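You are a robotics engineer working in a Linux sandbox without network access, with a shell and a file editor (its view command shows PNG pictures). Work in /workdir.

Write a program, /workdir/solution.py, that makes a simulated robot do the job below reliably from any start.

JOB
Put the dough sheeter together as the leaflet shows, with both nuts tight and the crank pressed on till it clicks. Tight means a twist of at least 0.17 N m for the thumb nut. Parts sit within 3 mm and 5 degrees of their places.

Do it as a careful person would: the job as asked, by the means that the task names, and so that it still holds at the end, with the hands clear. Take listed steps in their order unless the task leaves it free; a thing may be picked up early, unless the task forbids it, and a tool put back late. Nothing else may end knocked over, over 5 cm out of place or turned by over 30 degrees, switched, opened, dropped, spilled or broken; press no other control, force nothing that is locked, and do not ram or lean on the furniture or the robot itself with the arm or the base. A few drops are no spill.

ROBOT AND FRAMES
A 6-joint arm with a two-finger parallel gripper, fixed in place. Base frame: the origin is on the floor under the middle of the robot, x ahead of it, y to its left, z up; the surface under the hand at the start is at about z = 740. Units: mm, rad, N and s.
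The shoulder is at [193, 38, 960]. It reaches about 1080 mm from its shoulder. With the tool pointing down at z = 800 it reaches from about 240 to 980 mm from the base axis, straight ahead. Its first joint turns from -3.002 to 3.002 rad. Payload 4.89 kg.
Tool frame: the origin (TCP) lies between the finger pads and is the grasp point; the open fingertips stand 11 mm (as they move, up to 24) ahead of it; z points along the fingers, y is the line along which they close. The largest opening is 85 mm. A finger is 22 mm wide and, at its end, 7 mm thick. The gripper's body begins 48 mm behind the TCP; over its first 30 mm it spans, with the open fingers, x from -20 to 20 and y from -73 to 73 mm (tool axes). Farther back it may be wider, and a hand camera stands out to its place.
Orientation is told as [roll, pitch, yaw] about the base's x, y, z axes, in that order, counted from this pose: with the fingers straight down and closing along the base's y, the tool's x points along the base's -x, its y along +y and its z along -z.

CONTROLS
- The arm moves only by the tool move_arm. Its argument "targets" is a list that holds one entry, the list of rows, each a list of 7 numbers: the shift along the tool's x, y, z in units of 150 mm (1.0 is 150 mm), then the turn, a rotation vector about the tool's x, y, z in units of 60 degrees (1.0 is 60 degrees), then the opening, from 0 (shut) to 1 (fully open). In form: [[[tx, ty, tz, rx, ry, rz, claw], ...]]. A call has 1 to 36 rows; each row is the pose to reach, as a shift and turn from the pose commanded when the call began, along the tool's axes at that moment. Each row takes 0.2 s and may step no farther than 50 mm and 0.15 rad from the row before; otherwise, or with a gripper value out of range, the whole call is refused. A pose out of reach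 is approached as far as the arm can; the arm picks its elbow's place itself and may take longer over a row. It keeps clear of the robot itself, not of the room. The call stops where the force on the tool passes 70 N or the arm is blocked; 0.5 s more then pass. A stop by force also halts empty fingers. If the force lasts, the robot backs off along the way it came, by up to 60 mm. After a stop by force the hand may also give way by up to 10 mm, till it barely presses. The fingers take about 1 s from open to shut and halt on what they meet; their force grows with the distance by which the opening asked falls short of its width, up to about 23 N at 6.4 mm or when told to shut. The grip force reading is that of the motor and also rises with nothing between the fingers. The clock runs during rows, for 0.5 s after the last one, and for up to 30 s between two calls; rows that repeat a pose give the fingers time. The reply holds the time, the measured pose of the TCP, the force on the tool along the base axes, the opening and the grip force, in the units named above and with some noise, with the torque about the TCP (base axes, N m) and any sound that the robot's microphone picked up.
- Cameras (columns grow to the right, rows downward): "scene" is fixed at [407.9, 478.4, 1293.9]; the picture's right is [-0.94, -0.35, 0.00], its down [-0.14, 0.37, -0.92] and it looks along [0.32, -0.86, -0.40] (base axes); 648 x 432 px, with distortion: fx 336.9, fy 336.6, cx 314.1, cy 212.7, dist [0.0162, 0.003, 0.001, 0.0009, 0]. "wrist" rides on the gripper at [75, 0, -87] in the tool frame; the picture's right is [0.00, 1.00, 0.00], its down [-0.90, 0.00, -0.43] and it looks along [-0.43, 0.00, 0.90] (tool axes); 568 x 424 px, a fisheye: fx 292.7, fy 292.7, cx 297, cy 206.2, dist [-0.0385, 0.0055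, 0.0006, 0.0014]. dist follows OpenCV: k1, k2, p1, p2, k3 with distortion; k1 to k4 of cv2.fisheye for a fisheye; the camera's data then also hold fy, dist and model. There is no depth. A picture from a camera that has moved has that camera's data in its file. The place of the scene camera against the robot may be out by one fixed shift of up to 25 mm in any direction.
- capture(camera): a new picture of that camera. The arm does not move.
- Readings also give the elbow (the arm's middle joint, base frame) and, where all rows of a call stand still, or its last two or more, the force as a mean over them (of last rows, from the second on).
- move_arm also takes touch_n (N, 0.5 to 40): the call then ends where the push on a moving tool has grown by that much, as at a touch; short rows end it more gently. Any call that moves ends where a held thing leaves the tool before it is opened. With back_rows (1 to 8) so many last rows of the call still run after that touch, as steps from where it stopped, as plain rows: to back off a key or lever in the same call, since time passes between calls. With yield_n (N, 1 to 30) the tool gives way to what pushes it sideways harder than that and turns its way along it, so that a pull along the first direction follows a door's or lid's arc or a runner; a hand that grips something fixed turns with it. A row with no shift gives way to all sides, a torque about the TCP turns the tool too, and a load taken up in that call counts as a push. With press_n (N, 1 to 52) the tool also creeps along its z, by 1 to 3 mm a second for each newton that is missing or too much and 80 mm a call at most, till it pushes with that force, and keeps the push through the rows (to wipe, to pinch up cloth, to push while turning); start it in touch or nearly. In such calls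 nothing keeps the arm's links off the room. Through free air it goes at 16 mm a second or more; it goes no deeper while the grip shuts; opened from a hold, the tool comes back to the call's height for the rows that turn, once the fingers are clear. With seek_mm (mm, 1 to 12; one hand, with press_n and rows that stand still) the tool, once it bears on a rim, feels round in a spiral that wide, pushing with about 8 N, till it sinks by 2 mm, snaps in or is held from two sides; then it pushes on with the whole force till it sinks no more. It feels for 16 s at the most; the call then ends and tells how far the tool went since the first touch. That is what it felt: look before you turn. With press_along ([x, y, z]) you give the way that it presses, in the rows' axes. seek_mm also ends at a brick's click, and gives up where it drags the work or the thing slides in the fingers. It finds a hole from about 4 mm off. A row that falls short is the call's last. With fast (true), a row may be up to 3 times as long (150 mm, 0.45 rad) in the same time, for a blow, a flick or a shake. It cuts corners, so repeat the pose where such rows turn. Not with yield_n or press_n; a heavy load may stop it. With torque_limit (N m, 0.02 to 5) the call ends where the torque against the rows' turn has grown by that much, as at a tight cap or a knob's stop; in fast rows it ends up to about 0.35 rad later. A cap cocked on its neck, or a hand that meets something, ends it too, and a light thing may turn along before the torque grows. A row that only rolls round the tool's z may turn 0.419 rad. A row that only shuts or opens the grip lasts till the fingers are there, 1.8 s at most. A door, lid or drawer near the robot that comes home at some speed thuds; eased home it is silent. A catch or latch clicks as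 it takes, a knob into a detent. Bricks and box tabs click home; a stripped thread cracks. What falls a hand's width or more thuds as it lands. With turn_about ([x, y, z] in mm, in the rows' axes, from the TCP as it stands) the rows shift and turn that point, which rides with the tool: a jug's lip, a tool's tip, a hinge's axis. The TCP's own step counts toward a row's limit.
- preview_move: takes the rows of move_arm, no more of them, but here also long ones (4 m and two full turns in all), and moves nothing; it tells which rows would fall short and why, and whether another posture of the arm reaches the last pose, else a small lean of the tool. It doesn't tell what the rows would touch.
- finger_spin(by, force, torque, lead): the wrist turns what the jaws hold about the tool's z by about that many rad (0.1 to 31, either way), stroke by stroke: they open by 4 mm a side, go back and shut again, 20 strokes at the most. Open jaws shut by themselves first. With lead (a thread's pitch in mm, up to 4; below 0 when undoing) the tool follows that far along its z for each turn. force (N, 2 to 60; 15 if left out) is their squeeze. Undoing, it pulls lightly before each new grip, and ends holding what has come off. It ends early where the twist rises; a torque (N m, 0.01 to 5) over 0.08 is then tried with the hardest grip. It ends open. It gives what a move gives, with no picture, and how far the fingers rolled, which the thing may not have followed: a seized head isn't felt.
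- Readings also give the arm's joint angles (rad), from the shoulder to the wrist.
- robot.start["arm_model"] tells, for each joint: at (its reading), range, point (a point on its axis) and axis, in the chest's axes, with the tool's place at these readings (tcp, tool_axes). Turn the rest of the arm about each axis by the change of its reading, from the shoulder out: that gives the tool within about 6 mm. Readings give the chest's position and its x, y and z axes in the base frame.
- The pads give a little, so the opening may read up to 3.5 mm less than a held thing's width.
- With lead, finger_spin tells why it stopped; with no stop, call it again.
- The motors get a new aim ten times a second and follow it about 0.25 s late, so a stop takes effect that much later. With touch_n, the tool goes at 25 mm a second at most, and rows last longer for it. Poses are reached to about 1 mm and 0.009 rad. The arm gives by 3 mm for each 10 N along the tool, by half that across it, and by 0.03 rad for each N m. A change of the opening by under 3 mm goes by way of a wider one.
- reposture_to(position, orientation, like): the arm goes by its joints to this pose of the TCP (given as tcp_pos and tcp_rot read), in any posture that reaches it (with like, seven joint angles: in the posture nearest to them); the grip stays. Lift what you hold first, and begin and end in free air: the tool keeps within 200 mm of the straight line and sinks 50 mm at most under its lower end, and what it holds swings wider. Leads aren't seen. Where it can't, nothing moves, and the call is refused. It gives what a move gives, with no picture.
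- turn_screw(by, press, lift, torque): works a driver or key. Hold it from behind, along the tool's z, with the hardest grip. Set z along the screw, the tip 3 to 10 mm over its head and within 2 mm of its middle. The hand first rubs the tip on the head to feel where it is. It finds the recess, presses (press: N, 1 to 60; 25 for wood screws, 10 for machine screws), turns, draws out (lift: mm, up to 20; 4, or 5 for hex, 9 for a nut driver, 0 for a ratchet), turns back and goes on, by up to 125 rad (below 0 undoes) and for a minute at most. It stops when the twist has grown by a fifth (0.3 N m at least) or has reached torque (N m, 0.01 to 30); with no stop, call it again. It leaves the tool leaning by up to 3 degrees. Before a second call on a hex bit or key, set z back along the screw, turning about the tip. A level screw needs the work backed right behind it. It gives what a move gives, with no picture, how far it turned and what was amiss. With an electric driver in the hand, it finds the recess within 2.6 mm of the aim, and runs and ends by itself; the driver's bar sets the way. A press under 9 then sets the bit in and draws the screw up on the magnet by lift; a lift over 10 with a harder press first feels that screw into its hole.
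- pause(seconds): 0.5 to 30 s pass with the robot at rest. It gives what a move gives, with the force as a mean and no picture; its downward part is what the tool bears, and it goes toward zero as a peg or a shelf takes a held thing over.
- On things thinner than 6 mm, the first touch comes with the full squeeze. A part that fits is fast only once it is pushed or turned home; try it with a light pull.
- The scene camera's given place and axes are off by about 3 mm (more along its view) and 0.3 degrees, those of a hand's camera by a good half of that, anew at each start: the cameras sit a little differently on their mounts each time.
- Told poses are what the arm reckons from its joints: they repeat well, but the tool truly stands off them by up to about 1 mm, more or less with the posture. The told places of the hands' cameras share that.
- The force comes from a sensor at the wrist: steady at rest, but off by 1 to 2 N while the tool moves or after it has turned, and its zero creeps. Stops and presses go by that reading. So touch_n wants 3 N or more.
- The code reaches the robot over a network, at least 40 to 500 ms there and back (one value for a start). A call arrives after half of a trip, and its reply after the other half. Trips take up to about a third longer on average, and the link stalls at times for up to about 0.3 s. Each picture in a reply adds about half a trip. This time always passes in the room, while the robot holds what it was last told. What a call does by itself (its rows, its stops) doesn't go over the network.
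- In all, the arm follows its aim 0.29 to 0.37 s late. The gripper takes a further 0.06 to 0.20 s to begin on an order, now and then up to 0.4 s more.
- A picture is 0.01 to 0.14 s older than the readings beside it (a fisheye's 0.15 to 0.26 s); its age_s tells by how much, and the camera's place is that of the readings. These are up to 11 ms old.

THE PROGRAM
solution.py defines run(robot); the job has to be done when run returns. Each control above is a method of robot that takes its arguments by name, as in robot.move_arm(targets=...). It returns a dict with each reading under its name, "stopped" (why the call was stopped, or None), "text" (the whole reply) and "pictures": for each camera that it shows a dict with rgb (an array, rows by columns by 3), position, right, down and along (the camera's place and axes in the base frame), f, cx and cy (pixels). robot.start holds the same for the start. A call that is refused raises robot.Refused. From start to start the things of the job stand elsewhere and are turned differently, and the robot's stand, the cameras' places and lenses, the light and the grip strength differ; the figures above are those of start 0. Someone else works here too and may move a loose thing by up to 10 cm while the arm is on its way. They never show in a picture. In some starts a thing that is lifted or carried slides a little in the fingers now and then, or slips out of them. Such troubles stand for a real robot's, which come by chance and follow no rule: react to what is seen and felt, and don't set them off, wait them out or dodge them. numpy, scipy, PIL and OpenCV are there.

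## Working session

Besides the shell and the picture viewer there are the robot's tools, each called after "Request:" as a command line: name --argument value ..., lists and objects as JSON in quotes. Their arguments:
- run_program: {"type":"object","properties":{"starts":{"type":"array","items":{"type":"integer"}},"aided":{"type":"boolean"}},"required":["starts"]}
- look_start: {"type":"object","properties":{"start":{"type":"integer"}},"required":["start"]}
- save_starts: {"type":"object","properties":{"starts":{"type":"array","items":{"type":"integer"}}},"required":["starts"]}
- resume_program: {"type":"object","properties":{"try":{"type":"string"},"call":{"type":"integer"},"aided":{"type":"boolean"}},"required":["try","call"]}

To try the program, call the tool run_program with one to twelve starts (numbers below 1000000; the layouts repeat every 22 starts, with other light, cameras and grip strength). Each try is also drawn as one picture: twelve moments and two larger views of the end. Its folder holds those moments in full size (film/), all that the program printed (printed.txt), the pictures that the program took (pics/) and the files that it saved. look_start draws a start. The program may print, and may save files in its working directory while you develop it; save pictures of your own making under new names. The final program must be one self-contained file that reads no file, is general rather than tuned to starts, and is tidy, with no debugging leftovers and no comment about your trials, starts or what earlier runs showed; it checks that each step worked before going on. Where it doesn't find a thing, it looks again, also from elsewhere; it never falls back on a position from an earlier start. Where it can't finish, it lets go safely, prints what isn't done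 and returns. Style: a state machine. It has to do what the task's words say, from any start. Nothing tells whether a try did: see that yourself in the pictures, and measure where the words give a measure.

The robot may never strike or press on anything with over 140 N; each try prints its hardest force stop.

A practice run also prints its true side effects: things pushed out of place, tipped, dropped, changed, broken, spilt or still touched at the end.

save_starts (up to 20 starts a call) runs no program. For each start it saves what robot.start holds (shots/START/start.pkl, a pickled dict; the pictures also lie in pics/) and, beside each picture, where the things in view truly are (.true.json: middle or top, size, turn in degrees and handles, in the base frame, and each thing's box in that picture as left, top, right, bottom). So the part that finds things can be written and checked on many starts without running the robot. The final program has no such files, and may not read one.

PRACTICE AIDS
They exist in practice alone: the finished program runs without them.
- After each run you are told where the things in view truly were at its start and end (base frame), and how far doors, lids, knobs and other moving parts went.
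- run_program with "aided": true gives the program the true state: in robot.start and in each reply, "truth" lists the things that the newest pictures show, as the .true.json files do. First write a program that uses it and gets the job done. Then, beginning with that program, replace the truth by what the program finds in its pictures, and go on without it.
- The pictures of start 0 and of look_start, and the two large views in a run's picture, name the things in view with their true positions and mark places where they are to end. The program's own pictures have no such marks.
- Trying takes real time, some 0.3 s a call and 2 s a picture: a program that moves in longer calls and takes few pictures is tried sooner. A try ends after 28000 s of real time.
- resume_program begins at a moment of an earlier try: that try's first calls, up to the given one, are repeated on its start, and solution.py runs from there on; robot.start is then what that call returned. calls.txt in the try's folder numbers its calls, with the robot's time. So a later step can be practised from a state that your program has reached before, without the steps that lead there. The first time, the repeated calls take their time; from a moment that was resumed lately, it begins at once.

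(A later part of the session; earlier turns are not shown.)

```bash
cd /workdir/dev; cat src/4_arm.py src/5_room.py
```

```text
# ---------------------------------------------------------------------------------------- the arm

SHOULDER = np.array([60.0, 0.0, 960.0])  # where the first two axes cross
UPPER_ARM, FOREARM, SIDE_STEP, WRIST_STEP, WRIST_TO_TCP = 425, 392, 134, 100, 242
WIDEST_SWING = 106  # farther round, the arm meets the robot's body
WIDEST = 85.0
DOWN = turn(Y, 180)  # the tool at roll, pitch and yaw 0


class Trouble(Exception):
    """A step didn't go as it should."""


def bearing(point):
    """A point's direction and distance from the arm's first axis."""
    x, y = point[:2] - SHOULDER[:2]
    return np.degrees(np.arctan2(y, x)), np.hypot(x, y)


def at_bearing(direction, distance, height):
    return apply(turn(Z, direction), (distance, 0, height)) + SHOULDER * (1, 1, 0)


def lean(tool):
    """How far the fingers point away from straight down."""
    return np.degrees(np.arccos(np.clip(-tool[2, 2], -1, 1)))


def yaw_and_lean(tool):
    """The tool's turn about the vertical, counted on from the way the arm points, and the turn that is left."""
    _, _, z, w = Rotation.from_matrix((tool @ DOWN)[:3, :3]).as_quat()
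    direction, distance = bearing(origin(tool))
    heading = direction - np.degrees(np.arcsin(min(1, SIDE_STEP / distance)))
    yaw = heading + wrap(np.degrees(2 * np.arctan2(z, w)) - heading)
    return np.r_[yaw, rotation_vector(turn(Z, -yaw) @ tool @ DOWN)]


def arm_links(tool):
    """The wrist and the forearm at this pose of the tool, or None if the arm doesn't reach it."""
    wrist = origin(tool) - WRIST_TO_TCP * tool[:3, 2]
    direction, distance = bearing(wrist)
    heading = direction - np.degrees(np.arcsin(min(1, SIDE_STEP / distance)))
    if distance < 260 or abs(heading) > WIDEST_SWING:
        return None
    ahead, left = turn(Z, heading)[:3, :2].T
    out = np.cross(tool[:3, 2], left)
    if norm(out) < 0.3:
        return None
    out /= norm(out)
    knuckle = wrist - WRIST_STEP * out - SIDE_STEP * left
    span = knuckle - SHOULDER
    if norm(span) > UPPER_ARM + FOREARM - 4 or out @ tool[:3, 0] > np.cos(np.radians(14)):
        return None
    bend = np.arccos((UPPER_ARM ** 2 + span @ span - FOREARM ** 2) / (2 * UPPER_ARM * norm(span)))
    rise = np.arctan2(span[2], span @ ahead) + bend
    to_elbow = (SHOULDER + UPPER_ARM * (np.cos(rise) * ahead + np.sin(rise) * Z) - knuckle) / FOREARM
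    axes = [np.c_[along, left, np.cross(along, left)] for along in (out, out, to_elbow)]
    return Boxes(np.array([wrist, wrist - 80 * out, knuckle + 30 * left, knuckle + 200 * to_elbow]),
                 np.array([tool[:3, :3], *axes]), np.array([(46, 46, 70), (85, 46, 46), (46, 95, 46), (200, 50, 50)]))


def within_reach(tool):
    """The pose, drawn in toward the robot as far as is needed to reach it."""
    inward = -apply(turn(Z, bearing(origin(tool))[0]), X)
    poses = (shift(inward * way) @ tool for way in range(0, 300, 4))
    return next((pose for pose in poses if arm_links(pose)), tool)


def partway(start, goal, share):
    return shift(share * (origin(goal) - origin(start))) @ start @ turn(rotation_vector(inverse(start) @ goal), share)


def straight(start, goal, step=30.0):
    """The poses on the straight way to the goal."""
    distance, angle = apart(start, goal)
    return [partway(start, goal, share) for share in np.linspace(0, 1, 2 + int(max(distance / step, angle / 7)))[1:]]


def swing(start, goal):
    """The poses on a way round the robot that starts and ends gently and never winds the wrist up."""
    first, last = (np.r_[bearing(origin(pose)), pose[2, 3], yaw_and_lean(pose)] for pose in (start, goal))
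    change = last - first
    distance = norm([np.radians(change[0]) * max(first[1], last[1]), *change[1:3]])
    count = 1 + int(max(distance / 38, norm(change[3:]) / 7))
    speeds = np.convolve(np.ones(count), np.ones(3))
    places = first + np.outer(np.cumsum(speeds) / speeds.sum(), change)
    return [within_reach(shift(at_bearing(*p[:3])) @ turn(Z, p[3]) @ turn(p[4:], 1) @ DOWN) for p in places]


class Arm:
    """The robot's controls, in terms of poses in the base frame."""

    def __init__(self, robot):
        self.robot = robot
        self.reply = robot.start
        self.aim = self.tool  # the commanded pose, from which rows count
        self.opening = WIDEST
        self.camera = Camera(robot.start["pictures"]["wrist"], self.tool)

    @property
    def tool(self):
        tool = shift(self.reply["tcp_pos"])
        tool[:3, :3] = Rotation.from_euler("xyz", self.reply["tcp_rot"]).as_matrix()
        return tool @ DOWN

    @property
    def width(self):
        return self.reply["gripper_width"]

    @property
    def clicked(self):
        return any(sound in str(self.reply.get("heard")) for sound in ("click", "snap"))

    def call(self, control, aim=None, **arguments):
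        """Uses a control that moves the robot, if it goes well to the aim; tells why it stopped, if it did."""
        try:
            self.reply = getattr(self.robot, control)(**arguments)
        except self.robot.Refused as refusal:
            raise Trouble(f"{control} was refused: {refusal}") from refusal
        stopped = self.reply["stopped"] or ("out of reach" in self.reply["text"] and "the arm fell short")
        aim = self.tool if aim is None or stopped or "press_n" in arguments else aim
        distance, angle = apart(aim, self.tool)
        self.aim = partway(aim, self.tool, 0.2 if distance < 2 and angle < 0.8 else 1)
        return stopped or ""

    def follow(self, poses, **options):
        """Runs through the poses; tells why it stopped short, if it did."""
        poses, stopped = list(poses), ""
        while poses and not stopped:
            rows = []
            while poses and len(rows) < 36 and (not rows or norm(rows[-1][3:6]) < 2.7):
                pose = inverse(self.aim) @ poses.pop(0)
                rows.append([*origin(pose) / 150, *rotation_vector(pose) / 60, self.opening / WIDEST])
            stopped = self.call("move_arm", self.aim @ pose, targets=[np.array(rows).tolist()], **options)
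        return stopped

    def go(self, poses):
        """Runs through poses in free air and comes to rest."""
        steps = [pose for a, b in zip([self.aim, *poses], poses) for pose in straight(a, b, 45)]
        stopped = self.follow(steps + steps[-1:])
        if stopped:
            raise Trouble(stopped)

    def move(self, goal, step=25.0):
        self.go(straight(self.aim, goal, step))

    def feel(self, goal, force, step):
        """Moves straight on until something pushes back; tells whether something did."""
        return bool(self.follow(straight(self.aim, goal, step), touch_n=force))

    def press(self, way, force, rows, **options):
        """Stands and pushes with that force."""
        self.follow([self.aim] * rows, press_n=force, press_along=(way @ self.aim[:3, :3]).tolist(), **options)

    def set_opening(self, opening):
        self.opening = min(opening, WIDEST)
        self.follow([self.aim] * 3)

    def picture(self):
        return Picture(self.robot.capture(camera="wrist")["pictures"]["wrist"], self.tool, self.width, self.camera)


# --------------------------------------------------------------------------------------- the room

SEARCH_ORDER = [DRIVE_ROLLER, PLAIN_ROLLER, FEED_TABLE, TAKE_OFF_TABLE, FINGER_GUARD, FLOUR_PAN, CAP_BAR,
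                GAP_BLOCK, TOP_BLOCK, BED_BLOCK, CRANK, THUMB_NUT]  # large things first: small ones fit into them
BOARD = 11.5  # the boards that things are delivered on are lower than this
SEEN = 0.42  # the likeness from which a thing counts as seen


def table_outline(chart, pictures):
    """The corners of the wooden top, as far as the pictures show it."""
    top = (chart.share("wood", pictures, TABLE_TOP) > 0.6).astype(np.uint8)
    for narrowest in (3, 15):
        top = cv2.morphologyEx(top, cv2.MORPH_OPEN, np.ones((narrowest, narrowest)))
        patches = cv2.findContours(top, cv2.RETR_EXTERNAL, cv2.CHAIN_APPROX_SIMPLE)[0]
        if not patches:
            raise Trouble("the table isn't in view")
        largest = max(patches, key=cv2.contourArea)
        top = cv2.fillPoly(np.zeros_like(top), [largest], 1)
    return cv2.boxPoints(cv2.minAreaRect(largest)) * chart.cell + chart.corner


class Room:
    """What has been seen of the table and the things on it."""

    def __init__(self):
        self.height = TABLE_TOP
        self.corners = None
        self.frame = None
        self.leaflet = []
        self.missing = [Thing(step.kind, SAME) for step in STEPS]
        self.loose = []
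        self.fitted = {}  # step: thing
        self.homes = {}  # kind: its pose on its stand

    def things(self, without=None):
        return [t for t in (self.frame, *self.leaflet, *self.fitted.values(), *self.loose) if t and t is not without]

    def seat(self, step):
        return self.frame.pose @ step.seat

    def solids(self, without=None):
        stands = [kind.stand.hull.at(home) for kind, home in self.homes.items()]
        return stands + [thing.hull for thing in self.things(without)]

    def obstacles(self, without=None, floor=0.0):
        return Boxes.joined([Boxes.between((-1500, 1500, -1500, 1500, 0, self.height + floor)), *self.solids(without)])

    def tallest_loose(self):
        return max([thing.top[2] - self.height for thing in self.loose], default=0)

    def chart(self):
        return Chart(self.corners.mean(0), np.ptp(self.corners, axis=0).max() / 2)

    def relief(self, chart, without=None):
        """For each cell, how high whatever stands there reaches over the table."""
        heights = np.zeros(chart.places.shape[:2], np.float32)
        boxes = [corners for solid in self.solids(without) for corners in solid.lattice((-1, 1))]
        for corners in sorted(boxes, key=lambda corners: corners[:, 2].max()):
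            cv2.fillConvexPoly(heights, cv2.convexHull(chart.cells(corners)), corners[:, 2].max() - self.height)
        return heights

    def room_around(self, chart, free):
        """For each cell, how far it is from the table's edge and from the cells that aren't free."""
        table = cv2.fillConvexPoly(np.zeros(free.shape, np.uint8), chart.cells(self.corners), 1)
        return cv2.distanceTransform(table * free, cv2.DIST_L2, 3).clip(0, 999) * chart.cell

    def free_spot(self, thing):
        """A point of the table in easy reach with room for the thing and the hand."""
        chart = self.chart()
        room = np.minimum(self.room_around(chart, self.relief(chart, thing) <= 0), thing.kind.shape.radius + 85)
        strain = np.maximum(abs(norm(chart.places - SHOULDER[:2], axis=2) - 650) - 130, 0)
        worth = room - strain - 0.04 * norm(chart.places - thing.middle[:2], axis=2)
        return np.r_[chart.places[np.unravel_index(worth.argmax(), worth.shape)], self.height]

    def note_fallen(self, thing):
        """Takes a thing that has fallen to lie on whatever is below."""
        ground = self.height + np.median(self.relief(Chart(thing.middle, 20), thing))
        thing.pose = shift((ground - thing.corners[:, 2].min()) * Z) @ thing.pose
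        thing.upset = True
        self.loose.append(thing)

    def note_missing(self, thing):
        self.loose.remove(thing)
        self.missing.append(thing)

    def note_seen(self, thing, pose):
        thing.pose = pose
        if thing.kind.stand and not thing.handled and not thing.upset:
            self.homes[thing.kind] = pose

    def search(self, thing, pictures, chart, count, room=5, **limits):
        """Where on the chart the thing may be, the likeliest place first."""
        relief, rests = self.relief(chart, thing), thing.kind.rests
        if thing.upset:
            levels, cells = np.unique(relief.round(), return_counts=True)
            grounds = {level: abs(relief - level) < 2 for level in levels[cells * chart.cell ** 2 > 2000]}
        else:
            rests = [shift(-np.r_[thing.middle[:2], self.height]) @ thing.pose] if thing.handled else rests[:1]
            grounds = {0: self.room_around(chart, relief < BOARD) > room}
        found = [each for level, allowed in grounds.items()
                 for each in find(thing.kind, [shift((self.height + level) * Z) @ rest for rest in rests], pictures,
                                  chart, 1 if level else count, allowed, self.things(thing), **limits)]
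        return sorted(found, key=lambda each: -each.score)

    def find_frame(self, pictures):
        self.corners = table_outline(Chart(SHOULDER, 1500, cell=5), pictures)
        frames = self.search(self.frame or Thing(FRAME, SAME), pictures, self.chart(), 4, room=60)
        if not frames or frames[0].score < SEEN:
            raise Trouble("the frame isn't in view")
        self.frame = frames[0]
        if not self.leaflet:
            facing = rotation_vector(self.frame.pose)[2] + np.arange(-8, 9, 2)
            self.leaflet = self.search(Thing(LEAFLET, SAME), pictures, self.chart(), 1, room=70, headings=facing)
            for leaflet in self.leaflet:
                self.note_seen(leaflet, leaflet.pose)

    def find_loose(self, pictures):
        """Looks all over the table for the things that are missing or no longer where they were."""
        for thing in list(self.loose):
            if not self.still_there(thing, best_pictures(thing, pictures, self.things(thing))):
                self.note_missing(thing)
        for thing in sorted(self.missing, key=lambda thing: (thing.upset, SEARCH_ORDER.index(thing.kind))):
            found = self.search(thing, pictures, self.chart(), 3)
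            if found and found[0].score > 0.8 * SEEN:
                self.missing.remove(thing)
                self.loose.append(thing)
                self.note_seen(thing, found[0].pose)

    def still_there(self, thing, pictures):
        others = self.things(thing)
        pose = fit(thing.kind.shape, thing.pose, pictures, ON_TABLE, others)
        return likeness(thing.kind, pose, pictures, others) > 0.8 * SEEN

    def find_again(self, thing, pictures):
        """Looks for a thing round the place where it was; tells whether it is there."""
        kind, others = thing.kind, self.things(thing)
        found = self.search(thing, pictures, Chart(thing.middle, 130 + kind.shape.radius), 2)
        if thing.upset:
            level = [guess.pose for guess in found[:6]]
            leaning = [fit(kind.shape, pose, pictures, ANYHOW, others, reaches=(7, 6, 5, 4, 3, 2, 2)) for pose in level]
        else:
            level, leaning = [guess.pose for guess in found if guess.score > 0.8 * SEEN], []
            level.append(fit(kind.shape, thing.pose, pictures, ON_TABLE, others))
        scores = [likeness(kind, pose, pictures, others) - doubt
                  for poses, doubt in ((level, 0), (leaning, 0.08)) for pose in poses]
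        if max(scores, default=0) <= SEEN:
            return False
        self.note_seen(thing, (level + leaning)[np.argmax(scores)])
        return True

    def find_in_guides(self, step, pictures):
        """The step's part as it is seen in or over its seat, or None."""
        kind, seat, others = step.kind, self.seat(step), self.things(self.fitted.get(step))
        guesses = [seat @ shift(height * Z) for height in np.arange(0, kind.travel + 6, 5)]
        guesses += [seat @ shift((0, aside, 6)) for aside in (-7, 7)]
        poses = [fit(kind.shape, guess, pictures, (0.3, 0.3, 1, 0.4, 0.4, 0.4), others,
                     guess @ shift(kind.shape.middle), (4, 3, 2, 2)) for guess in guesses]
        scores = [likeness(kind, pose, pictures, others) + 0.04 * (pose is poses[0]) for pose in poses]
        return poses[np.argmax(scores)] if max(scores) > 0.8 * SEEN else None

    def refresh(self, picture, centre, without=None):
        """Follows those loose things near the centre that the picture shows to have been moved."""
        for thing in self.loose:
            others = self.things(thing)
            if thing is not without and norm(thing.middle - centre) < 170 + thing.kind.shape.radius \
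                    and picture.shows(thing.corners, others).mean() > 0.7 \
                    and not self.still_there(thing, [picture]):
                self.find_again(thing, [picture])
```

```bash
cd /workdir/dev; cat src/6_planner.py
```

```text
# --------------------------------------------------------------------------------------- planning

BACK_OFF = 45  # how far from a grip the hand stands before and after it


def clearance(tool, opening, obstacles, load=None):
    """The least gap between the obstacles and the hand, the arm and the load (in the tool's axes)."""
    links = arm_links(tool)
    if not links:
        return -np.inf
    return Boxes.joined([links, *(boxes.at(tool) for boxes in (hand(opening), load) if boxes)]).gap(obstacles)


def route(start, goal, opening, obstacles, load):
    """A way up, over and down to the goal, no higher than is needed to pass over everything."""
    lowest = max(start[2, 3], goal[2, 3])
    for height in np.arange(lowest, max(lowest, TABLE_TOP + 360) + 1, 20):
        up, over = (within_reach(shift((height - pose[2, 3]) * Z) @ pose) for pose in (start, goal))
        across = swing(up, over)
        if all(clearance(pose, opening, obstacles, load) > 16 for pose in [up, *across]):
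            break
    return [*straight(start, up), *across, *straight(over, goal)]


@dataclass
class Hold:
    """The hand on a part at one place."""
    cost: float
    tool: np.ndarray
    part: np.ndarray
    opening: float  # of the fingers, as they come or go
    fall: float = 0.0  # how far short of that place the hand has to stop


def cheapest(options):
    return min(filter(None, options), key=lambda option: option.cost, default=None)


def hold_at(grip, poses, obstacles, steepest=70, plays=(16, 9, 5), most_fall=0.0):
    """The best way to have this grip on a part that is at any one of the poses, or None."""
    def strain(tool):
        return lean(tool) / 20 + abs(yaw_and_lean(tool)[0] - bearing(origin(tool))[0]) / 200

    def gap(tool, opening):
        yield clearance(tool, grip.width, obstacles)
        for way in (0, BACK_OFF / 2, BACK_OFF):
            yield clearance(tool @ shift(-way * Z), opening, obstacles)
        yield clearance(shift(20 * Z) @ tool, grip.width, obstacles)
        yield clearance(within_reach(shift(90 * Z) @ tool @ shift(-BACK_OFF * Z)), opening, obstacles)

    best = None
    ways = [(strain(pose @ grip.tool), pose) for pose in poses if lean(pose @ grip.tool) <= steepest]
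    for (cost, pose), fall, play in itertools.product(sorted(ways, key=lambda way: way[0]),
                                                      np.arange(0, most_fall + 0.1), plays):
        cost += fall / 2 + 8 / play
        if best and cost >= best.cost:
            continue
        tool = shift(fall * Z) @ pose @ grip.tool
        if all(each > 1.2 for each in gap(tool, grip.width + play)):
            best = Hold(cost, tool, pose, grip.width + play, fall)
    return best


def hold_in_seat(kind, grip, seat, obstacles, leeway=0):
    poses = [] if grip.spare else [seat @ shift(-kind.roll * Y) @ way for way in kind.alike]
    return hold_at(grip, poses, obstacles, kind.steepest + leeway, (9, 5), kind.fall)


@dataclass
class Plan:
    cost: float
    grip: Grip
    pick: Hold
    put: Hold
    final: bool  # whether the part goes to its seat, or to the table for a new grip


def stopovers(thing, room):
    """The poses in which the thing could be set down: on its stand if it has one, else in a free spot."""
    kind = thing.kind
    if kind in room.homes:
        return [room.homes[kind] @ way for way in kind.alike[::1 + len(kind.alike) // 24]]
    spot = shift(room.free_spot(thing))
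    return [spot @ heading @ shift(-apply(rest, kind.shape.middle) * (1, 1, 0)) @ rest
            for rest in kind.rests for heading in turns(Z, 45)]


def plan_moves(thing, seat, room):
    """The first pick and put on the cheapest way to the seat, with new grips on the table if need be."""
    kind, obstacles = thing.kind, room.obstacles(thing)
    picks = {grip: hold_at(grip, [thing.pose @ way for way in kind.alike], obstacles) for grip in kind.grips}
    picks = {grip: pick for grip, pick in picks.items() if pick}
    puts = {grip: hold_in_seat(kind, grip, seat, obstacles) for grip in picks}
    direct = cheapest(Plan(grip.cost + picks[grip].cost + put.cost, grip, picks[grip], put, True)
                      for grip, put in puts.items() if put)
    if direct or not picks:
        return direct

    stops = [{grip: hold_at(grip, [pose], obstacles, 62, (16,)) for grip in kind.grips}
             for pose in stopovers(thing, room)]
    puts = {grip: hold_in_seat(kind, grip, seat, obstacles) for grip in kind.grips}
    to_go = {grip: grip.cost + put.cost for grip, put in puts.items() if put}
    for _ in range(3):
        options = []
        for holds in stops:
            onward = [hold.cost + to_go[grip] for grip, hold in holds.items() if hold and grip in to_go]
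            options += [(grip, hold, grip.cost + hold.cost + min(onward)) for grip, hold in holds.items()
                        if hold and onward]
        relay = cheapest(Plan(picks[grip].cost + cost, grip, picks[grip], put, False)
                         for grip, put, cost in options if grip in picks)
        if relay:
            return relay
        for grip, _, cost in options:
            to_go[grip] = min(cost, to_go.get(grip, np.inf))
    return None


def plan_clearing(thing, room):
    """A pick and put that sets the thing down in a free spot, by any grip that there is room for."""
    kind, obstacles = thing.kind, room.obstacles(thing)
    stops, poses = stopovers(thing, room), [thing.pose @ way for way in kind.alike]
    for slants in ([SAME], [turn(Y, angle) for angle in (-6, -3, 3, 6)],
                   [turn(Y, angle) @ turn(X, roll) for angle in (-5, 0, 5) for roll in (-7, 7)]):
        plans = []
        for square, slant in itertools.product(kind.grips, slants):
            grip = Grip(square.tool @ about(shift((fingertip(square.width) - 6) * Z), slant), square.width, square.cost)
            pick = hold_at(grip, poses, obstacles)
            put = pick and hold_at(grip, stops, obstacles, 62, (16,))
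            plans.append(put and Plan(grip.cost + pick.cost + put.cost, grip, pick, put, False))
        if any(plans):
            return cheapest(plans)
    return None


def in_sight(thing, tool, room, camera):
    return not any(other.hides(thing.top[None], origin(tool @ camera.mount))[0] for other in room.things(thing))


def viewpoints(thing, room, camera, slants, sides, distances):
    """Those poses of the tool that are free and show the thing, from so far off the vertical and to the side."""
    obstacles = room.obstacles(floor=room.tallest_loose())
    for slant, side, distance in itertools.product(slants, sides, distances):
        facing = turn(Z, bearing(thing.middle)[0] + side) @ turn(Y, -slant)
        eye = thing.middle + apply(facing, distance * Z)
        tool = shift(eye) @ facing @ turn(Y, 10) @ DOWN @ shift(-origin(camera.mount))
        if clearance(tool, WIDEST, obstacles) > 20 and in_sight(thing, tool, room, camera):
            yield tool
```

```bash
cd /workdir/dev; cat src/7_job.py src/8_run.py
```

```text
# ---------------------------------------------------------------------------------------- the job

HOVER = 14  # how far over its guides a part is held for the last look
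THREAD = 5.7  # how far a nut has to be screwed down
PITCH = 1.0
NUT_TORQUE = 0.25  # N m; 0.17 are asked for
FIRM = (0.5, 0.1, 0.3, 0.1, 0.1, 0.1)  # how far a part may be off in a firm grip; z is the line of closing
SLID = (3, 3, 0.3, 0.2, 0.2, 4)  # and in one that it has slid in
MOST_SETBACKS = 9  # for each step; a new grip on the table counts as one


class Assembly:
    """The job as a state machine. Each state is a method that returns the next state."""

    def __init__(self, robot):
        self.arm, self.room = Arm(robot), Room()
        self.step = STEPS[0]
        self.part = self.plan = None
        self.in_hand = None  # the held part's pose in the tool's axes
        self.tried_again = False  # with the present grip
        self.setbacks = Counter()
        self.flaws = []

    def run(self, state):
        while state:
            try:
                state = state()
            except Trouble as trouble:
                state = self.after(trouble)

    def after(self, trouble):
        print(f"{self.step.name}: {trouble}")
        self.setbacks[self.step] += 1
        return self.recover if self.setbacks[self.step] <= MOST_SETBACKS + 2 else self.finish

    # helpers

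    def to_do(self):
        return [step for step in STEPS if step not in self.room.fitted]

    def holding(self):
        return self.in_hand is not None and -4 < self.arm.width - self.plan.grip.width < 2

    def travel(self, goal):
        load = None if self.in_hand is None else self.part.kind.shape.hull.at(self.in_hand)
        obstacles = self.room.obstacles(floor=self.room.tallest_loose())
        self.arm.go(route(self.arm.aim, goal, max(self.arm.width, self.arm.opening), obstacles, load))

    def picture_from(self, tool):
        if tool is not self.arm.aim:
            self.travel(tool)
        return self.arm.picture()

    def sweep(self):
        """Pictures from high above, to the left and to the right for as far as the table goes."""
        pictures, first = [], bearing(origin(self.arm.tool))[0] + 9 * (self.setbacks[self.step] % 3)
        stations = [(580, 12), (815, 0)]
        for side, start in ((1, first), (-1, first - 23)):
            for direction in np.unique(np.clip(start + 23 * side * np.arange(6), -90, 90))[::side]:
                ahead = Chart(at_bearing(direction, 720, 0), 90)
                if pictures and ahead.share("wood", pictures, TABLE_TOP).mean() < 0.2:
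                    break
                for distance, tilt in stations:
                    tool = shift(at_bearing(direction, distance, TABLE_TOP + 330)) @ turn(Z, direction) @ turn(Y, tilt)
                    pictures.append(self.picture_from(within_reach(tool @ DOWN)))
                stations.reverse()
        return pictures

    def pictures_round(self, thing, angles, nearest):
        """Pictures of a thing from so far off the vertical and to the side, where the arm gets there."""
        views = [next(viewpoints(thing, self.room, self.arm.camera, [slant, slant - 12], [side],
                                 nearest + np.array([0, 30, 70, 130])), None) for slant, side in angles]
        return [self.picture_from(view) for view in views if view is not None] or [self.arm.picture()]

    def way_out(self):
        return self.room.seat(self.step)[:3, 2] if self.plan.final else Z

    def goal(self, height):
        """The tool's pose that holds the part so far short of where it is to go."""
        return shift(height * self.way_out()) @ self.plan.put.part @ inverse(self.in_hand)

    def height(self):
        """How far the part in the hand is short of where it is to go."""
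        return (origin(self.arm.tool) - origin(self.goal(0))) @ self.way_out()

    def look_at_hand(self, picture):
        """Sees how the part sits in the fingers; tells whether it has slid."""
        kind, pictures, others = self.part.kind, [picture], self.room.things()
        pads = self.arm.tool @ shift((fingertip(self.arm.width) - 8) * Z) @ turn(X, 90)
        firm = fit(kind.shape, self.arm.tool @ self.in_hand, pictures, FIRM, others, pads, (5, 4, 3, 2, 2))
        poses = [firm] + [fit(kind.shape, guess, pictures, SLID, others, pads, (6, 4, 3, 2, 2))
                          for guess in (firm, *edge_guesses(kind.shape, firm, pictures, pads, 25, 3))]
        scores = [likeness(kind, pose, pictures, others) + 0.08 * (pose is firm) - 0.004 * sum(apart(firm, pose))
                  for pose in poses]
        if not self.holding() or max(scores) < 0.7 * SEEN:
            raise Trouble("it has slid far in the fingers")
        self.part.pose = poses[np.argmax(scores)]
        self.in_hand = inverse(self.arm.tool) @ self.part.pose
        distance, angle = apart(firm, self.part.pose)
        return distance > 1.5 or angle > 2.5

    def present_grip(self):
        return Grip(inverse(self.in_hand), self.plan.grip.width, 0)

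    def off_seat(self, pose):
        """How far the part's middle is from its place at this pose, in the seat's axes."""
        middle = self.part.kind.shape.middle
        return apply(inverse(self.room.seat(self.step)) @ pose, middle) - middle

    def in_guides(self, pose):
        return self.part.kind is self.step.kind and norm(self.off_seat(pose)[:2]) < 10

    def draw_out(self):
        """Draws the held part out of its guides; tells whether it was in or over them."""
        pose = self.arm.tool @ self.in_hand
        if self.in_guides(pose):
            way = (self.part.kind.travel + HOVER - self.off_seat(pose)[2]) * self.room.seat(self.step)[:3, 2]
            self.arm.move(shift(way) @ self.arm.aim, 5)
        return self.in_guides(pose)

    def is_fast(self):
        """Tries the held part with a light pull, and eases it back by half of the way that it came."""
        start = self.arm.aim
        fast = self.arm.feel(shift(8 * self.way_out()) @ start, 4, 0.5) and self.holding()
        self.arm.move(partway(start, self.arm.aim, 0.4))
        return fast

    # states

    def survey(self):
        """Finds the frame, sets the camera right by it and finds the loose parts."""
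        self.arm.opening = WIDEST
        room, pictures = self.room, self.sweep()
        room.find_frame(pictures)
        near = self.pictures_round(room.frame, ((12, -140), (35, -80), (0, -20), (40, 10), (35, 80), (12, 130)), 250)
        room.frame.pose = fit(FRAME.shape, room.frame.pose, near, (9, 9, 0.3, 0.05, 0.05, 3), room.things(room.frame),
                              reaches=(6, 5, 4, 3, 2, 2, 1.5, 1.5), mount_freedom=(1, 1, 1.5, 0.15, 0.15, 0.15))
        room.height = room.frame.pose[2, 3]
        room.find_loose(pictures + near)
        return self.choose

    def search(self):
        """Looks all over the table for what is missing; from the second time on, however it may lie."""
        self.arm.opening = WIDEST
        self.room.find_loose(self.sweep())
        for thing in self.room.missing:
            thing.upset |= thing.kind is self.step.kind
        return self.choose

    def choose(self):
        """Takes up the leaflet's next step."""
        if not self.to_do() or self.setbacks[self.to_do()[0]] > MOST_SETBACKS:
            return self.finish
        self.step = self.to_do()[0]
        parts = [thing for thing in self.room.loose if thing.kind is self.step.kind]
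        if not parts:
            raise Trouble("it wasn't found")
        self.part = min(parts, key=lambda thing: (not thing.handled, bearing(thing.middle)[1]))
        return self.locate

    def locate(self):
        """Looks where the part and its neighbours are now."""
        views = viewpoints(self.part, self.room, self.arm.camera, (10, 22, 35), (0, 60, -60), (300, 380))
        self.arm.opening = WIDEST
        for view in itertools.islice(views, 0, 5, 2):
            picture = self.picture_from(view)
            if self.room.find_again(self.part, [picture]):
                self.room.refresh(picture, self.part.middle, self.part)
                return self.examine if self.part.upset else self.prepare
        self.room.note_missing(self.part)
        raise Trouble("it isn't where it was")

    def examine(self):
        """Looks from several sides how a fallen part lies."""
        if not self.room.find_again(self.part, self.pictures_round(self.part, ((32, -75), (25, 0), (32, 75)), 210)):
            self.room.note_missing(self.part)
            raise Trouble("it can't be made out")
        return self.prepare

    def prepare(self):
        """Plans the grip; where there is no room for one, the part or a neighbour is moved first."""
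        self.plan = plan_moves(self.part, self.room.seat(self.step), self.room)
        if not self.plan and self.in_guides(self.part.pose):
            self.setbacks[self.step] += 1
            return self.nudge
        gaps = {thing: thing.hull.gap(self.part.hull, 99) for thing in self.room.loose}
        for thing in sorted(gaps, key=gaps.get):
            if not self.plan and gaps[thing] < 70 and (thing.upset or not thing.kind.stand):
                self.part, self.plan = thing, plan_clearing(thing, self.room)
        if not self.plan:
            raise Trouble("there is no way to grip it")
        self.setbacks[self.step] += not self.plan.final
        return self.reach

    def nudge(self):
        """Strokes a part that has come to rest beside its seat into it, with the shut fingertips."""
        frame, obstacles = self.room.frame, self.room.obstacles(self.part)
        aside = frame.pose[:3, :3] @ (self.off_seat(self.part.pose) * (1, 1, 0))
        place = shift(self.part.top + aside + (fingertip(0) - 8) * Z - origin(frame.pose)) @ frame.pose
        tool = max((place @ way @ DOWN for way in turns(Z, 90)), key=lambda tool: clearance(tool, 0, obstacles))
        if clearance(tool, 0, obstacles) < 1:
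            raise Trouble("there is no way to get at it")
        self.arm.opening = 0
        self.travel(shift(25 * Z) @ tool)
        if self.arm.feel(tool, 4, 1):
            self.arm.follow(straight(self.arm.aim, shift(-1.5 * aside) @ self.arm.aim, 1), press_n=6)
        self.arm.move(shift(BACK_OFF * Z) @ self.arm.aim, 10)
        self.arm.set_opening(WIDEST)
        self.room.loose.remove(self.part)
        return self.verify

    def reach(self):
        """Has a close look at the part and puts the open fingers round it."""
        pick, kind, others = self.plan.pick, self.part.kind, self.room.things(self.part)
        self.arm.opening = pick.opening
        pictures = [self.picture_from(pick.tool @ shift(-BACK_OFF * Z))]
        pose = fit(kind.shape, pick.part, pictures, ON_TABLE / 8, others, reaches=(4, 3, 2, 2))
        if likeness(kind, pose, pictures, others) < 0.8 * SEEN:
            raise Trouble("it has been moved")
        self.part.pose = pose
        tool = pose @ self.plan.grip.tool
        if self.arm.follow(straight(tool @ shift(-BACK_OFF * Z), tool, 4), touch_n=6):
            self.arm.move(tool @ shift(-BACK_OFF * Z))
            raise Trouble("the fingers met something")
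        return self.grasp

    def grasp(self):
        self.in_hand = inverse(self.plan.grip.tool)
        self.arm.set_opening(0)
        self.part.handled, self.part.upset = True, not self.holding()
        if self.part.upset:
            self.in_hand = None
            self.arm.set_opening(self.plan.pick.opening)
            self.arm.move(self.arm.aim @ shift(-BACK_OFF * Z))
            raise Trouble("the fingers didn't get hold of it")
        self.room.loose.remove(self.part)
        self.tried_again = False
        if not self.draw_out():
            self.arm.move(shift(20 * Z) @ self.arm.aim, 6)
        return self.carry

    def carry(self):
        self.travel(self.goal(HOVER + self.plan.final * self.part.kind.travel))
        return self.align if self.plan.final else self.set_down

    def align(self):
        """Looks how the part sits in the fingers and where exactly its guides are."""
        kind, frame, picture = self.part.kind, self.room.frame, self.arm.picture()
        if self.look_at_hand(picture):
            put = hold_in_seat(kind, self.present_grip(), self.room.seat(self.step), self.room.obstacles(), 15)
            if not put or apart(put.tool, self.arm.tool)[1] > 15:
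                raise Trouble("it has slid in the fingers")
            self.plan.put = put
        seen = fit(FRAME.shape, frame.pose, [picture], (0.5, 0.5, 0.05, 0, 0, 0.05),
                   [self.part, *self.room.things(frame)], shift(origin(self.goal(0))))
        self.plan.put.part = seen @ inverse(frame.pose) @ self.plan.put.part
        frame.pose = seen
        return self.screw if kind is THUMB_NUT else self.press_on if kind is CRANK else self.insert

    def set_down(self):
        self.arm.feel(self.goal(-6), 3, 1.5)
        return self.release

    def lower(self):
        """Lowers the part onto whatever is below and lets go of it there."""
        self.arm.feel(shift((self.room.height - self.arm.aim[2, 3]) * Z) @ self.arm.aim, 3, 3)
        self.arm.set_opening(self.plan.grip.width + 12)
        self.part.pose, self.in_hand = self.arm.tool @ self.in_hand, None
        self.room.note_fallen(self.part)
        self.arm.move(self.arm.aim @ shift(-BACK_OFF * Z), 10)
        return self.choose

    def insert(self):
        """Feels the part into its guides and down to its seat."""
        travel, fall = self.part.kind.travel, self.plan.put.fall
        heights = [*np.arange(travel + 4, travel - 5, -1.5), *np.arange(travel - 5, fall + 3, -4),
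                   *np.arange(min(travel - 5, fall + 3), fall or -2, -1.5), fall or -2]
        self.arm.move(self.goal(travel + 6))
        self.arm.follow(map(self.goal, heights), touch_n=5)
        if self.holding() and self.height() > fall + 1.5:
            self.arm.press(-Z, 9, 3, seek_mm=3)
        if not self.holding() or self.height() > fall + 3:
            raise Trouble("it didn't go down to its seat")
        return self.release

    def screw(self):
        """Sets the nut on the tip of its stud and starts the thread."""
        self.arm.move(self.goal(THUMB_NUT.travel + 5))
        self.arm.feel(self.goal(0), 3, 1)
        if self.holding() and self.height() > THREAD + 1.5:
            self.arm.press(-Z, 8, 3, seek_mm=3)
        if not self.holding() or abs(self.height() - THREAD) > 2.8:
            raise Trouble("it didn't go onto its stud")
        squarely = shift(THREAD * Z) @ self.plan.put.part @ self.plan.grip.tool
        if max(apart(self.arm.tool, squarely)) > 1.4:
            self.arm.set_opening(self.plan.put.opening + 4)
            self.arm.move(squarely)
            self.arm.set_opening(0)
            self.in_hand = inverse(self.plan.grip.tool)
        self.arm.follow([self.arm.aim @ turn(Z, angle) for angle in range(10, 100, 10)], press_n=5)
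        return self.tighten

    def tighten(self):
        """Turns the nut down, stroke by stroke, till it is tight."""
        for _ in range(6):
            if "torque asked" in self.arm.call("finger_spin", by=25, torque=NUT_TORQUE, lead=PITCH):
                return self.release
            if self.height() < -2.5:
                break
        self.flaws.append(f"the {self.step.name} isn't tight")
        return self.release

    def press_on(self):
        """Pushes the crank onto the splined shaft till it clicks."""
        self.arm.move(self.goal(CRANK.travel + 6))
        self.arm.feel(self.goal(-5), 5, 1)
        for force in (10, 15, 20):
            if self.holding() and not self.arm.clicked:
                on_rim = {"seek_mm": 3} if self.height() > CRANK.travel - 7 else {}
                self.arm.press(-self.way_out(), force, 8, **on_rim)
        if not self.arm.clicked and not (self.holding() and self.height() < 3 and self.is_fast()):
            raise Trouble("it didn't click")
        return self.release

    def release(self):
        self.arm.set_opening(self.plan.put.opening)
        self.part.pose, self.in_hand = self.plan.put.part, None
        if not self.plan.final:
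            self.room.loose.append(self.part)
        self.arm.move(self.arm.aim @ shift(-BACK_OFF * Z), 10)
        return self.verify if self.plan.final else self.choose

    def verify(self):
        """Looks whether the part sits in its place."""
        seat = self.part.pose = self.room.seat(self.step)
        views = [self.arm.aim] if in_sight(self.part, self.arm.aim, self.room, self.arm.camera) else []
        views += viewpoints(self.part, self.room, self.arm.camera, (35, 22), (70, -70, 0), [270])
        pictures, pose = [], None
        for view in views[:3]:
            pictures.append(self.picture_from(view))
            pose = self.room.find_in_guides(self.step, pictures)
            if pose is not None and np.less(apart(pose, seat), (2.7, 4.5)).all():
                self.room.fitted[self.step] = self.part
                return self.choose
        if pose is None:
            self.room.note_fallen(self.part)
        else:
            self.part.pose = pose
            self.room.loose.append(self.part)
        raise Trouble("it isn't in its place")

    def recover(self):
        """A part that is still held gets one more try and is then set down; one that is lost is looked for."""
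        if self.holding():
            if self.draw_out() and self.plan.final and not self.tried_again:
                self.tried_again = True
                return self.align
            grip = self.present_grip()
            put = hold_at(grip, stopovers(self.part, self.room), self.room.obstacles(), 62)
            if not put:
                return self.lower
            self.plan = Plan(put.cost, grip, self.plan.pick, put, False)
            return self.carry
        if self.in_hand is not None:
            self.part.pose, self.in_hand = self.arm.tool @ self.in_hand, None
            self.room.note_fallen(self.part)
        if self.setbacks[self.step] > MOST_SETBACKS:
            return self.finish
        if not self.room.loose and not self.room.fitted:
            return self.survey
        return self.search if self.room.missing else self.choose

    def finish(self):
        """Frees the hand, takes it clear and says what isn't done."""
        try:
            if self.holding():
                self.lower()
            self.arm.move(within_reach(shift(max(0, TABLE_TOP + 300 - self.arm.aim[2, 3]) * Z) @ self.arm.aim))
        except Trouble as trouble:
            self.flaws.append(f"the hand isn't clear ({trouble})")
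        self.flaws += [f"the {step.name} isn't in its place" for step in self.to_do()]
        print(f"Not done: {'; '.join(self.flaws)}." if self.flaws else "The dough sheeter is put together.")


def run(robot):
    job = Assembly(robot)
    job.run(job.survey)
```

```bash
cd /workdir/dev; cat src/9_dev.py; cat mk.sh; cat dv.py; cat ed.py; cat t18.py; cat t10.py; ls ../runs | tail -40
```

```text
# ---- development wrapper
import pickle, time, os, io, json
np.set_printoptions(suppress=True, precision=2, linewidth=170)
_G = globals(); _T0 = time.time()
_NAMES = {id(v): k for k, v in list(_G.items()) if isinstance(v, Kind) or (isinstance(v, type) and v.__module__ == Kind.__module__)}
_ALL = list(STEPS); _STEPS = {id(s): i for i, s in enumerate(STEPS)}
class _P(pickle.Pickler):
    def persistent_id(self, o):
        if id(o) in _NAMES: return ('g', _NAMES[id(o)])
        if id(o) in _STEPS: return ('s', _STEPS[id(o)])
class _U(pickle.Unpickler):
    def persistent_load(self, p): return _G[p[1]] if p[0] == 'g' else _ALL[p[1]]
def _six(T): return '(%5.2f %5.2f %5.2f |%5.2f %5.2f %5.2f)' % (*origin(T), *rotation_vector(T))
class _Robot:
    def __init__(self, robot, n=0):
        self.r, self.n, self.start, self.Refused, self.job, self.tag = robot, n, robot.start, robot.Refused, None, ''
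        self.log = open('log.txt', 'w', buffering=1)
    def __getattr__(self, name):
        def call(**k):
            if self.n > 750 or time.time() - _T0 > 3000: raise RuntimeError('dev limit')
            rep = getattr(self.r, name)(**k); self.n += 1; j = self.job
            if name == 'capture':
                d = dict(rep['pictures']['wrist'], tool=j.arm.tool, width=j.arm.width, mount=j.arm.camera.mount, truth=rep.get('truth'))
                pickle.dump(d, open('pic_%03d_%s.pkl' % (self.n, self.tag), 'wb'))
            else:
                T = shift(rep['tcp_pos']); T[:3, :3] = Rotation.from_euler('xyz', rep['tcp_rot']).as_matrix()
                F = j.room.frame.pose if j.room.frame else SAME
                opts = {a: (np.round(b, 2).tolist()) for a, b in k.items() if a != 'targets'}
                heard = [l for l in rep['text'].split('\n') if not l.startswith(('t:', 'tcp', 'wrist', 'moment', 'gr', 'joint', 'elbow', 'chest', 'stopped', 'mean'))]
                print('    #%d t%.0f %s%s %s p%s F%s M%s w%.1f g%.0f %s %s' % (self.n, rep['t'], name[:6], len(k['targets'][0]) if 'targets' in k else '', opts or '', origin(inverse(F) @ T).round(1),
                      (F[:3, :3].T @ rep['wrist_force']).round(1), (F[:3, :3].T @ rep['moment']).round(2), rep['gripper_width'], rep['grasp_force'], (rep['stopped'] or '').split('; the commanded')[0].replace('the force on the tool changed by as much as was asked', 'touch').replace('stopped in ', ''), ' / '.join(heard)[:400]), file=self.log)
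            return rep
        return call
def _spy(R):
    f0, l0 = _G['fit'], _G['likeness']
    import sys
    def f(shape, pose, pictures, *a, **k):
        out = f0(shape, pose, pictures, *a, **k); who = sys._getframe(1).f_code.co_name
        if who not in ('find', 'find_in_guides', 'still_there'):
            c = shift(shape.middle); print('      fit', who, 'frame' if shape is FRAME.shape else '', _six(inverse(pose @ c) @ out @ c), file=R.log)
        return out
    def l(kind, *a, **k):
        out = l0(kind, *a, **k); who = sys._getframe(1).f_code.co_name
        if who not in ('find', 'find_in_guides'): print('      likeness', who, kind.name, '%.2f' % out, file=R.log)
        return out
    _G['fit'], _G['likeness'] = f, l
    g0 = Room.find_in_guides
    def g(self, step, pictures):
        out = g0(self, step, pictures)
        print('      guides', step.name, None if out is None else (_six(inverse(self.seat(step)) @ out), '%.2f' % l0(step.kind, out, pictures, self.things(self.fitted.get(step)))), file=R.log)
        return out
    Room.find_in_guides = g
_STATES = 'nudge lower tighten examine survey choose locate prepare reach grasp carry align set_down insert screw press_on release verify finish recover give_up push_home inspect tamp search'.split()
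def _wrap(job, R, stop):
    for name in _STATES:
        if hasattr(job, name):
            def state(f=getattr(job, name), name=name):
                if time.time() - _T0 > 3000: raise RuntimeError('dev limit')
                R.tag = name; step = job.step.name if job.step else ''
                print('%s [%s] call %d cpu %.0f' % (name.upper(), step, R.n, time.process_time()), file=R.log)
                d = {k: v for k, v in vars(job).items() if k not in _STATES and k != 'arm'}
                _P(open('state_%03d_%s.pkl' % (R.n, name), 'wb')).dump((d, {k: v for k, v in vars(job.arm).items() if k not in ('robot', 'reply')}))
                if stop and stop(job, name): return None
                return f()
            setattr(job, name, state)
def load_job(path, robot=None):
    d, a = _U(open(path, 'rb')).load(); job = Assembly.__new__(Assembly); vars(job).update(d)
    job.arm = Arm.__new__(Arm); vars(job.arm).update(a); job.arm.robot = robot; job.arm.reply = robot and robot.start
    return job
RESUME = STOP = SCRIPT = None
def run(robot):
    if RESUME:
        n, name = os.path.basename(RESUME)[6:-4].split('_', 1); R = _Robot(robot, int(n)); job = load_job(RESUME, R)
    else:
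        R = _Robot(robot); job = Assembly(R); name = 'survey'
    if not hasattr(job.arm, 'aim'): job.arm.aim = job.arm.tool
    R.job = job; _spy(R); _wrap(job, R, STOP); m0 = job.arm.camera.mount
    after = job.after
    def noted(t):
        print('TROUBLE', t, file=R.log); return after(t)
    type(job).after = lambda self, t: noted(t)
    if SCRIPT: SCRIPT(job, R)
    else: job.run(getattr(job, name))
    print('END mount', _six(inverse(m0) @ job.arm.camera.mount), 'calls', R.n, 'cpu %.0f wall %.0f' % (time.process_time(), time.time() - _T0), 'left', len(job.to_do()), file=R.log)
#!/bin/bash
# dev build; extra lines from stdin args
cd /workdir; cat dev/src/[1-9]*.py > solution.py; for a in "$@"; do if [ -f "$a" ]; then cat "$a" >> solution.py; else echo "$a" >> solution.py; fi; done; python -m py_compile solution.py && wc -l solution.py
"""offline helpers: loads the sources into this module"""
import glob,pickle,json,time,sys,os
exec(compile(''.join(open(f).read() for f in sorted(glob.glob('/workdir/dev/src/[1-9]*.py'))),'core','exec'))
np.set_printoptions(suppress=True,precision=2,linewidth=170)
def toolpose(d):
    T=shift(d['tcp_pos']); T[:3,:3]=Rotation.from_euler('xyz',d['tcp_rot']).as_matrix()@np.diag([-1.,1,-1]); return T
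def startpic(s):
    d=pickle.load(open(f'/workdir/shots/{s}/start.pkl','rb')); T=toolpose(d); cam=Camera(d['pictures']['wrist'],T)
    return Picture(d['pictures']['wrist'],T,85,cam)
def snaps(pat,cam):
    out=[]
    for f in sorted(glob.glob('/workdir/runs/'+pat)):
        d=pickle.load(open(f,'rb')); p=Picture(d,toolpose(d),d['last']['gripper_width'],cam); p.name=f.split('/')[-1]; out.append(p)
    return out
KINDS={s.kind.name:s.kind for s in STEPS}
def truth(s):
    T={}
    for c in ['scene','wrist']:
        for t in json.load(open(f'/workdir/shots/{s%22}/pics/000_{c}.true.json'))['things']: T[tuple(t['centre'])]=t
    out=[]
    for c,t in T.items():
        k=KINDS[t['name']]; yaw=t['yaw']-{'plain roller':90,'drive roller':100.2}.get(k.name,0)
        out.append(Thing(k,shift(c)@turn(Z,yaw)@shift(-k.shape.middle)))
    return out
def yawof(T): return np.degrees(np.arctan2(T[1,0],T[0,0]))
def overlay(p,things,centre=None,half=100,sc=3,others=(),label='',free=False):
    c=p.project(things[0].middle) if centre is None else np.array(centre)
    o=np.round(c)-[half,half*.75]
    im=np.clip(p.data['rgb']*p.camera.gains*(1-.35*(1-p.free[...,None])*[0,1,0] if free else 1),0,255)[:,:,::-1].astype(np.uint8)
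    im=cv2.warpAffine(im,np.array([[sc,0,-o[0]*sc],[0,sc,-o[1]*sc]],float),(int(2*half*sc),int(1.5*half*sc)),flags=cv2.INTER_CUBIC)
    im=(255*(im/255.)**.8).astype(np.uint8)
    for t in things:
        for u in (p.outline(t.kind.shape,t.pose,[x for x in [*things,*others] if x is not t])[1]-o)*sc: cv2.circle(im,(int(u[0]*16),int(u[1]*16)),10,(255,0,255),-1,cv2.LINE_AA,4)
    im=im[::-1,::-1].copy(); cv2.putText(im,label,(4,14),0,.45,(0,0,0),3); cv2.putText(im,label,(4,14),0,.45,(0,255,255),1); return im
def grid(ims,cols,out='/workdir/v/m.png'):
    h=max(i.shape[0] for i in ims);w=max(i.shape[1] for i in ims); ims=[cv2.copyMakeBorder(i,0,h-i.shape[0]+2,0,w-i.shape[1]+2,0) for i in ims]
    while len(ims)%cols: ims.append(ims[0]*0)
    cv2.imwrite(out,np.vstack([np.hstack(ims[i:i+cols]) for i in range(0,len(ims),cols)]))
def loadroom(f):
    d=pickle.load(open(f,'rb')); r=Room(); r.height=d['h']; r.corners=d['c']; r.frame=Thing(FRAME,d['f']); r.leaflet=[Thing(LEAFLET,d['l'])]; r.loose=[Thing(KINDS[n],p,.6) for n,p in d['loose']]
    for t in r.leaflet+r.loose: r.note_stand(t)
    return r
def rundir(r): return glob.glob(f'/workdir/runs/{r}*')[0] if not os.path.isdir(f'/workdir/runs/{r}') else f'/workdir/runs/{r}'
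def jobat(r,n):
    """the last state saved at or before call n"""
    fs=[f for f in sorted(glob.glob(rundir(r)+'/state_*.pkl'),key=os.path.getmtime) if int(os.path.basename(f).split('_')[1])<=n]; return load_job(fs[-1])
def pic(r,n,cam):
    d=pickle.load(open(glob.glob(rundir(r)+'/pic_%03d_*.pkl'%n)[0],'rb')); p=Picture(d,d['tool'],d['width'],cam); p.n=n; return p
def picnums(r,tag='*'): return sorted(int(os.path.basename(f).split('_')[1]) for f in glob.glob(rundir(r)+f'/pic_*_{tag}.pkl'))
def edge_report(shape,obs,reach=4,least=15):
    """obs: (pose, picture, others); prints how far each straight edge is off"""
    G={}
    for pose,p,others in obs:
        pts,px,nm=p.outline(shape,pose,others)
        if not len(pts): continue
        off,st=p.nearest_edges(px,nm,reach); sl=p.slopes(pts,nm)@pose[:3,:3]; loc=apply(inverse(pose),pts)
        for l,o,s,g in zip(loc,off,st,sl):
            k=norm(shape.fixed_edges[:,:3]-l,axis=1)
            if k.min()>.01 or s<6: continue
            d=abs(shape.fixed_edges[k.argmin(),3:])
            if d.max()<.9999: continue
            G.setdefault(tuple('*' if d[i]>.5 else float(round(l[i],2)) for i in range(3)),[]).append((*g,o,p.n))
    for k,v in sorted(G.items(),key=lambda kv:str(kv[0])):
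        v=np.array(v)
        if len(v)<least: continue
        w=np.ones(len(v))
        for _ in range(8):
            H=v[:,:3].T@(v[:,:3]*w[:,None])+np.eye(3)*.01*len(v); x=np.linalg.solve(H,v[:,:3].T@(v[:,3]*w)); r=v[:,3]-v[:,:3]@x; w=1/(1+(r/.5)**2)
        sd=np.sqrt(np.diag(inverse(H))*len(v))*.3
        print('  ',k,'n',len(v),'views',len(set(v[:,4])),' '.join('%s%+.2f(%.1f)'%('xyz'[i],x[i],sd[i]) for i in range(3) if k[i]!='*'),'res %.2f'%np.median(abs(r)))
six=_six
import glob
def _file(a):
    fs=[f for f in glob.glob('/workdir/dev/src/*.py') if a in open(f).read()]
    assert len(fs)==1 and open(fs[0]).read().count(a)==1,('not unique/missing',a[:80],fs); return fs[0]
def sub(a,b):
    f=_file(a); s=open(f).read(); open(f,'w').write(s.replace(a,b))
def between(a,b,new):
    """replace from a up to (not including) the next b"""
    f=_file(a); s=open(f).read(); i=s.index(a); j=s.index(b,i+len(a)) if b else len(s); open(f,'w').write(s[:i]+new+s[j:])
from dv import *
r=sys.argv[1]; n0=int(os.path.basename(sorted(glob.glob(rundir(r)+'/state_*_choose.pkl'))[0]).split('_')[1]); j=load_job(rundir(r)+'/state_%03d_choose.pkl'%n0); room=j.room
P=[pic(r,n,j.arm.camera) for n in picnums(r,'survey') if n<=n0]; print(six(room.frame.pose))
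grid([overlay(p,room.things(),centre=(284,212),half=284,sc=1.1,label='%d %.2f'%(p.n,likeness(FRAME,room.frame.pose,[p],room.things(room.frame)))) for p in P[-6:]],3)
from dv import *
j=jobat('017_start32',146); j.room.homes={}; t=time.time(); P=plan_moves(j.part,j.room.seat(j.step),j.room); print(P and (P.final,P.grip.spare,lean(P.pick.tool),lean(P.put.tool)),time.time()-t)
for r in ('014_start14','016_start24'):
    j=jobat(r,33); P=[pic(r,n,j.arm.camera) for n in picnums(r,'survey') if n<34]; room=Room(); t=time.time(); room.find_frame(P); room.find_loose(P); print(len(room.loose),room.missing,time.time()-t,[k.name for k in room.homes])
j=load_job(rundir(r)+'/state_114_verify.pkl'); j.room.homes=room.homes; P=[]
for n in (115,117,119):
    P.append(pic(r,n,j.arm.camera)); q=j.room.find_in_guides(j.step,P); print(q is not None and six(inverse(j.room.seat(j.step))@q))
j.part.pose=q; j.room.loose.append(j.part); t=time.time(); P=plan_moves(j.part,j.room.seat(j.step),j.room); print(P and (P.final,lean(P.pick.tool),P.pick.opening,lean(P.put.tool)),time.time()-t)
008_start9
009_start12
009_start13
009_start14
009_start16
009_start17
009_start19
009_start21
009_start4
009_start7
010_start16
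011_start16
012_start16
013_start0
013_start12
013_start16
014_start0
014_start14
015_start0
016_start0
016_start24
016_start25
016_start26
016_start27
016_start28
017_start29
017_start30
017_start31
017_start32
018_start33
018_start34
018_start35
018_start36
018_start37
018_start38
018_start39
018_start40
018_start41
018_start42
018_start43
```

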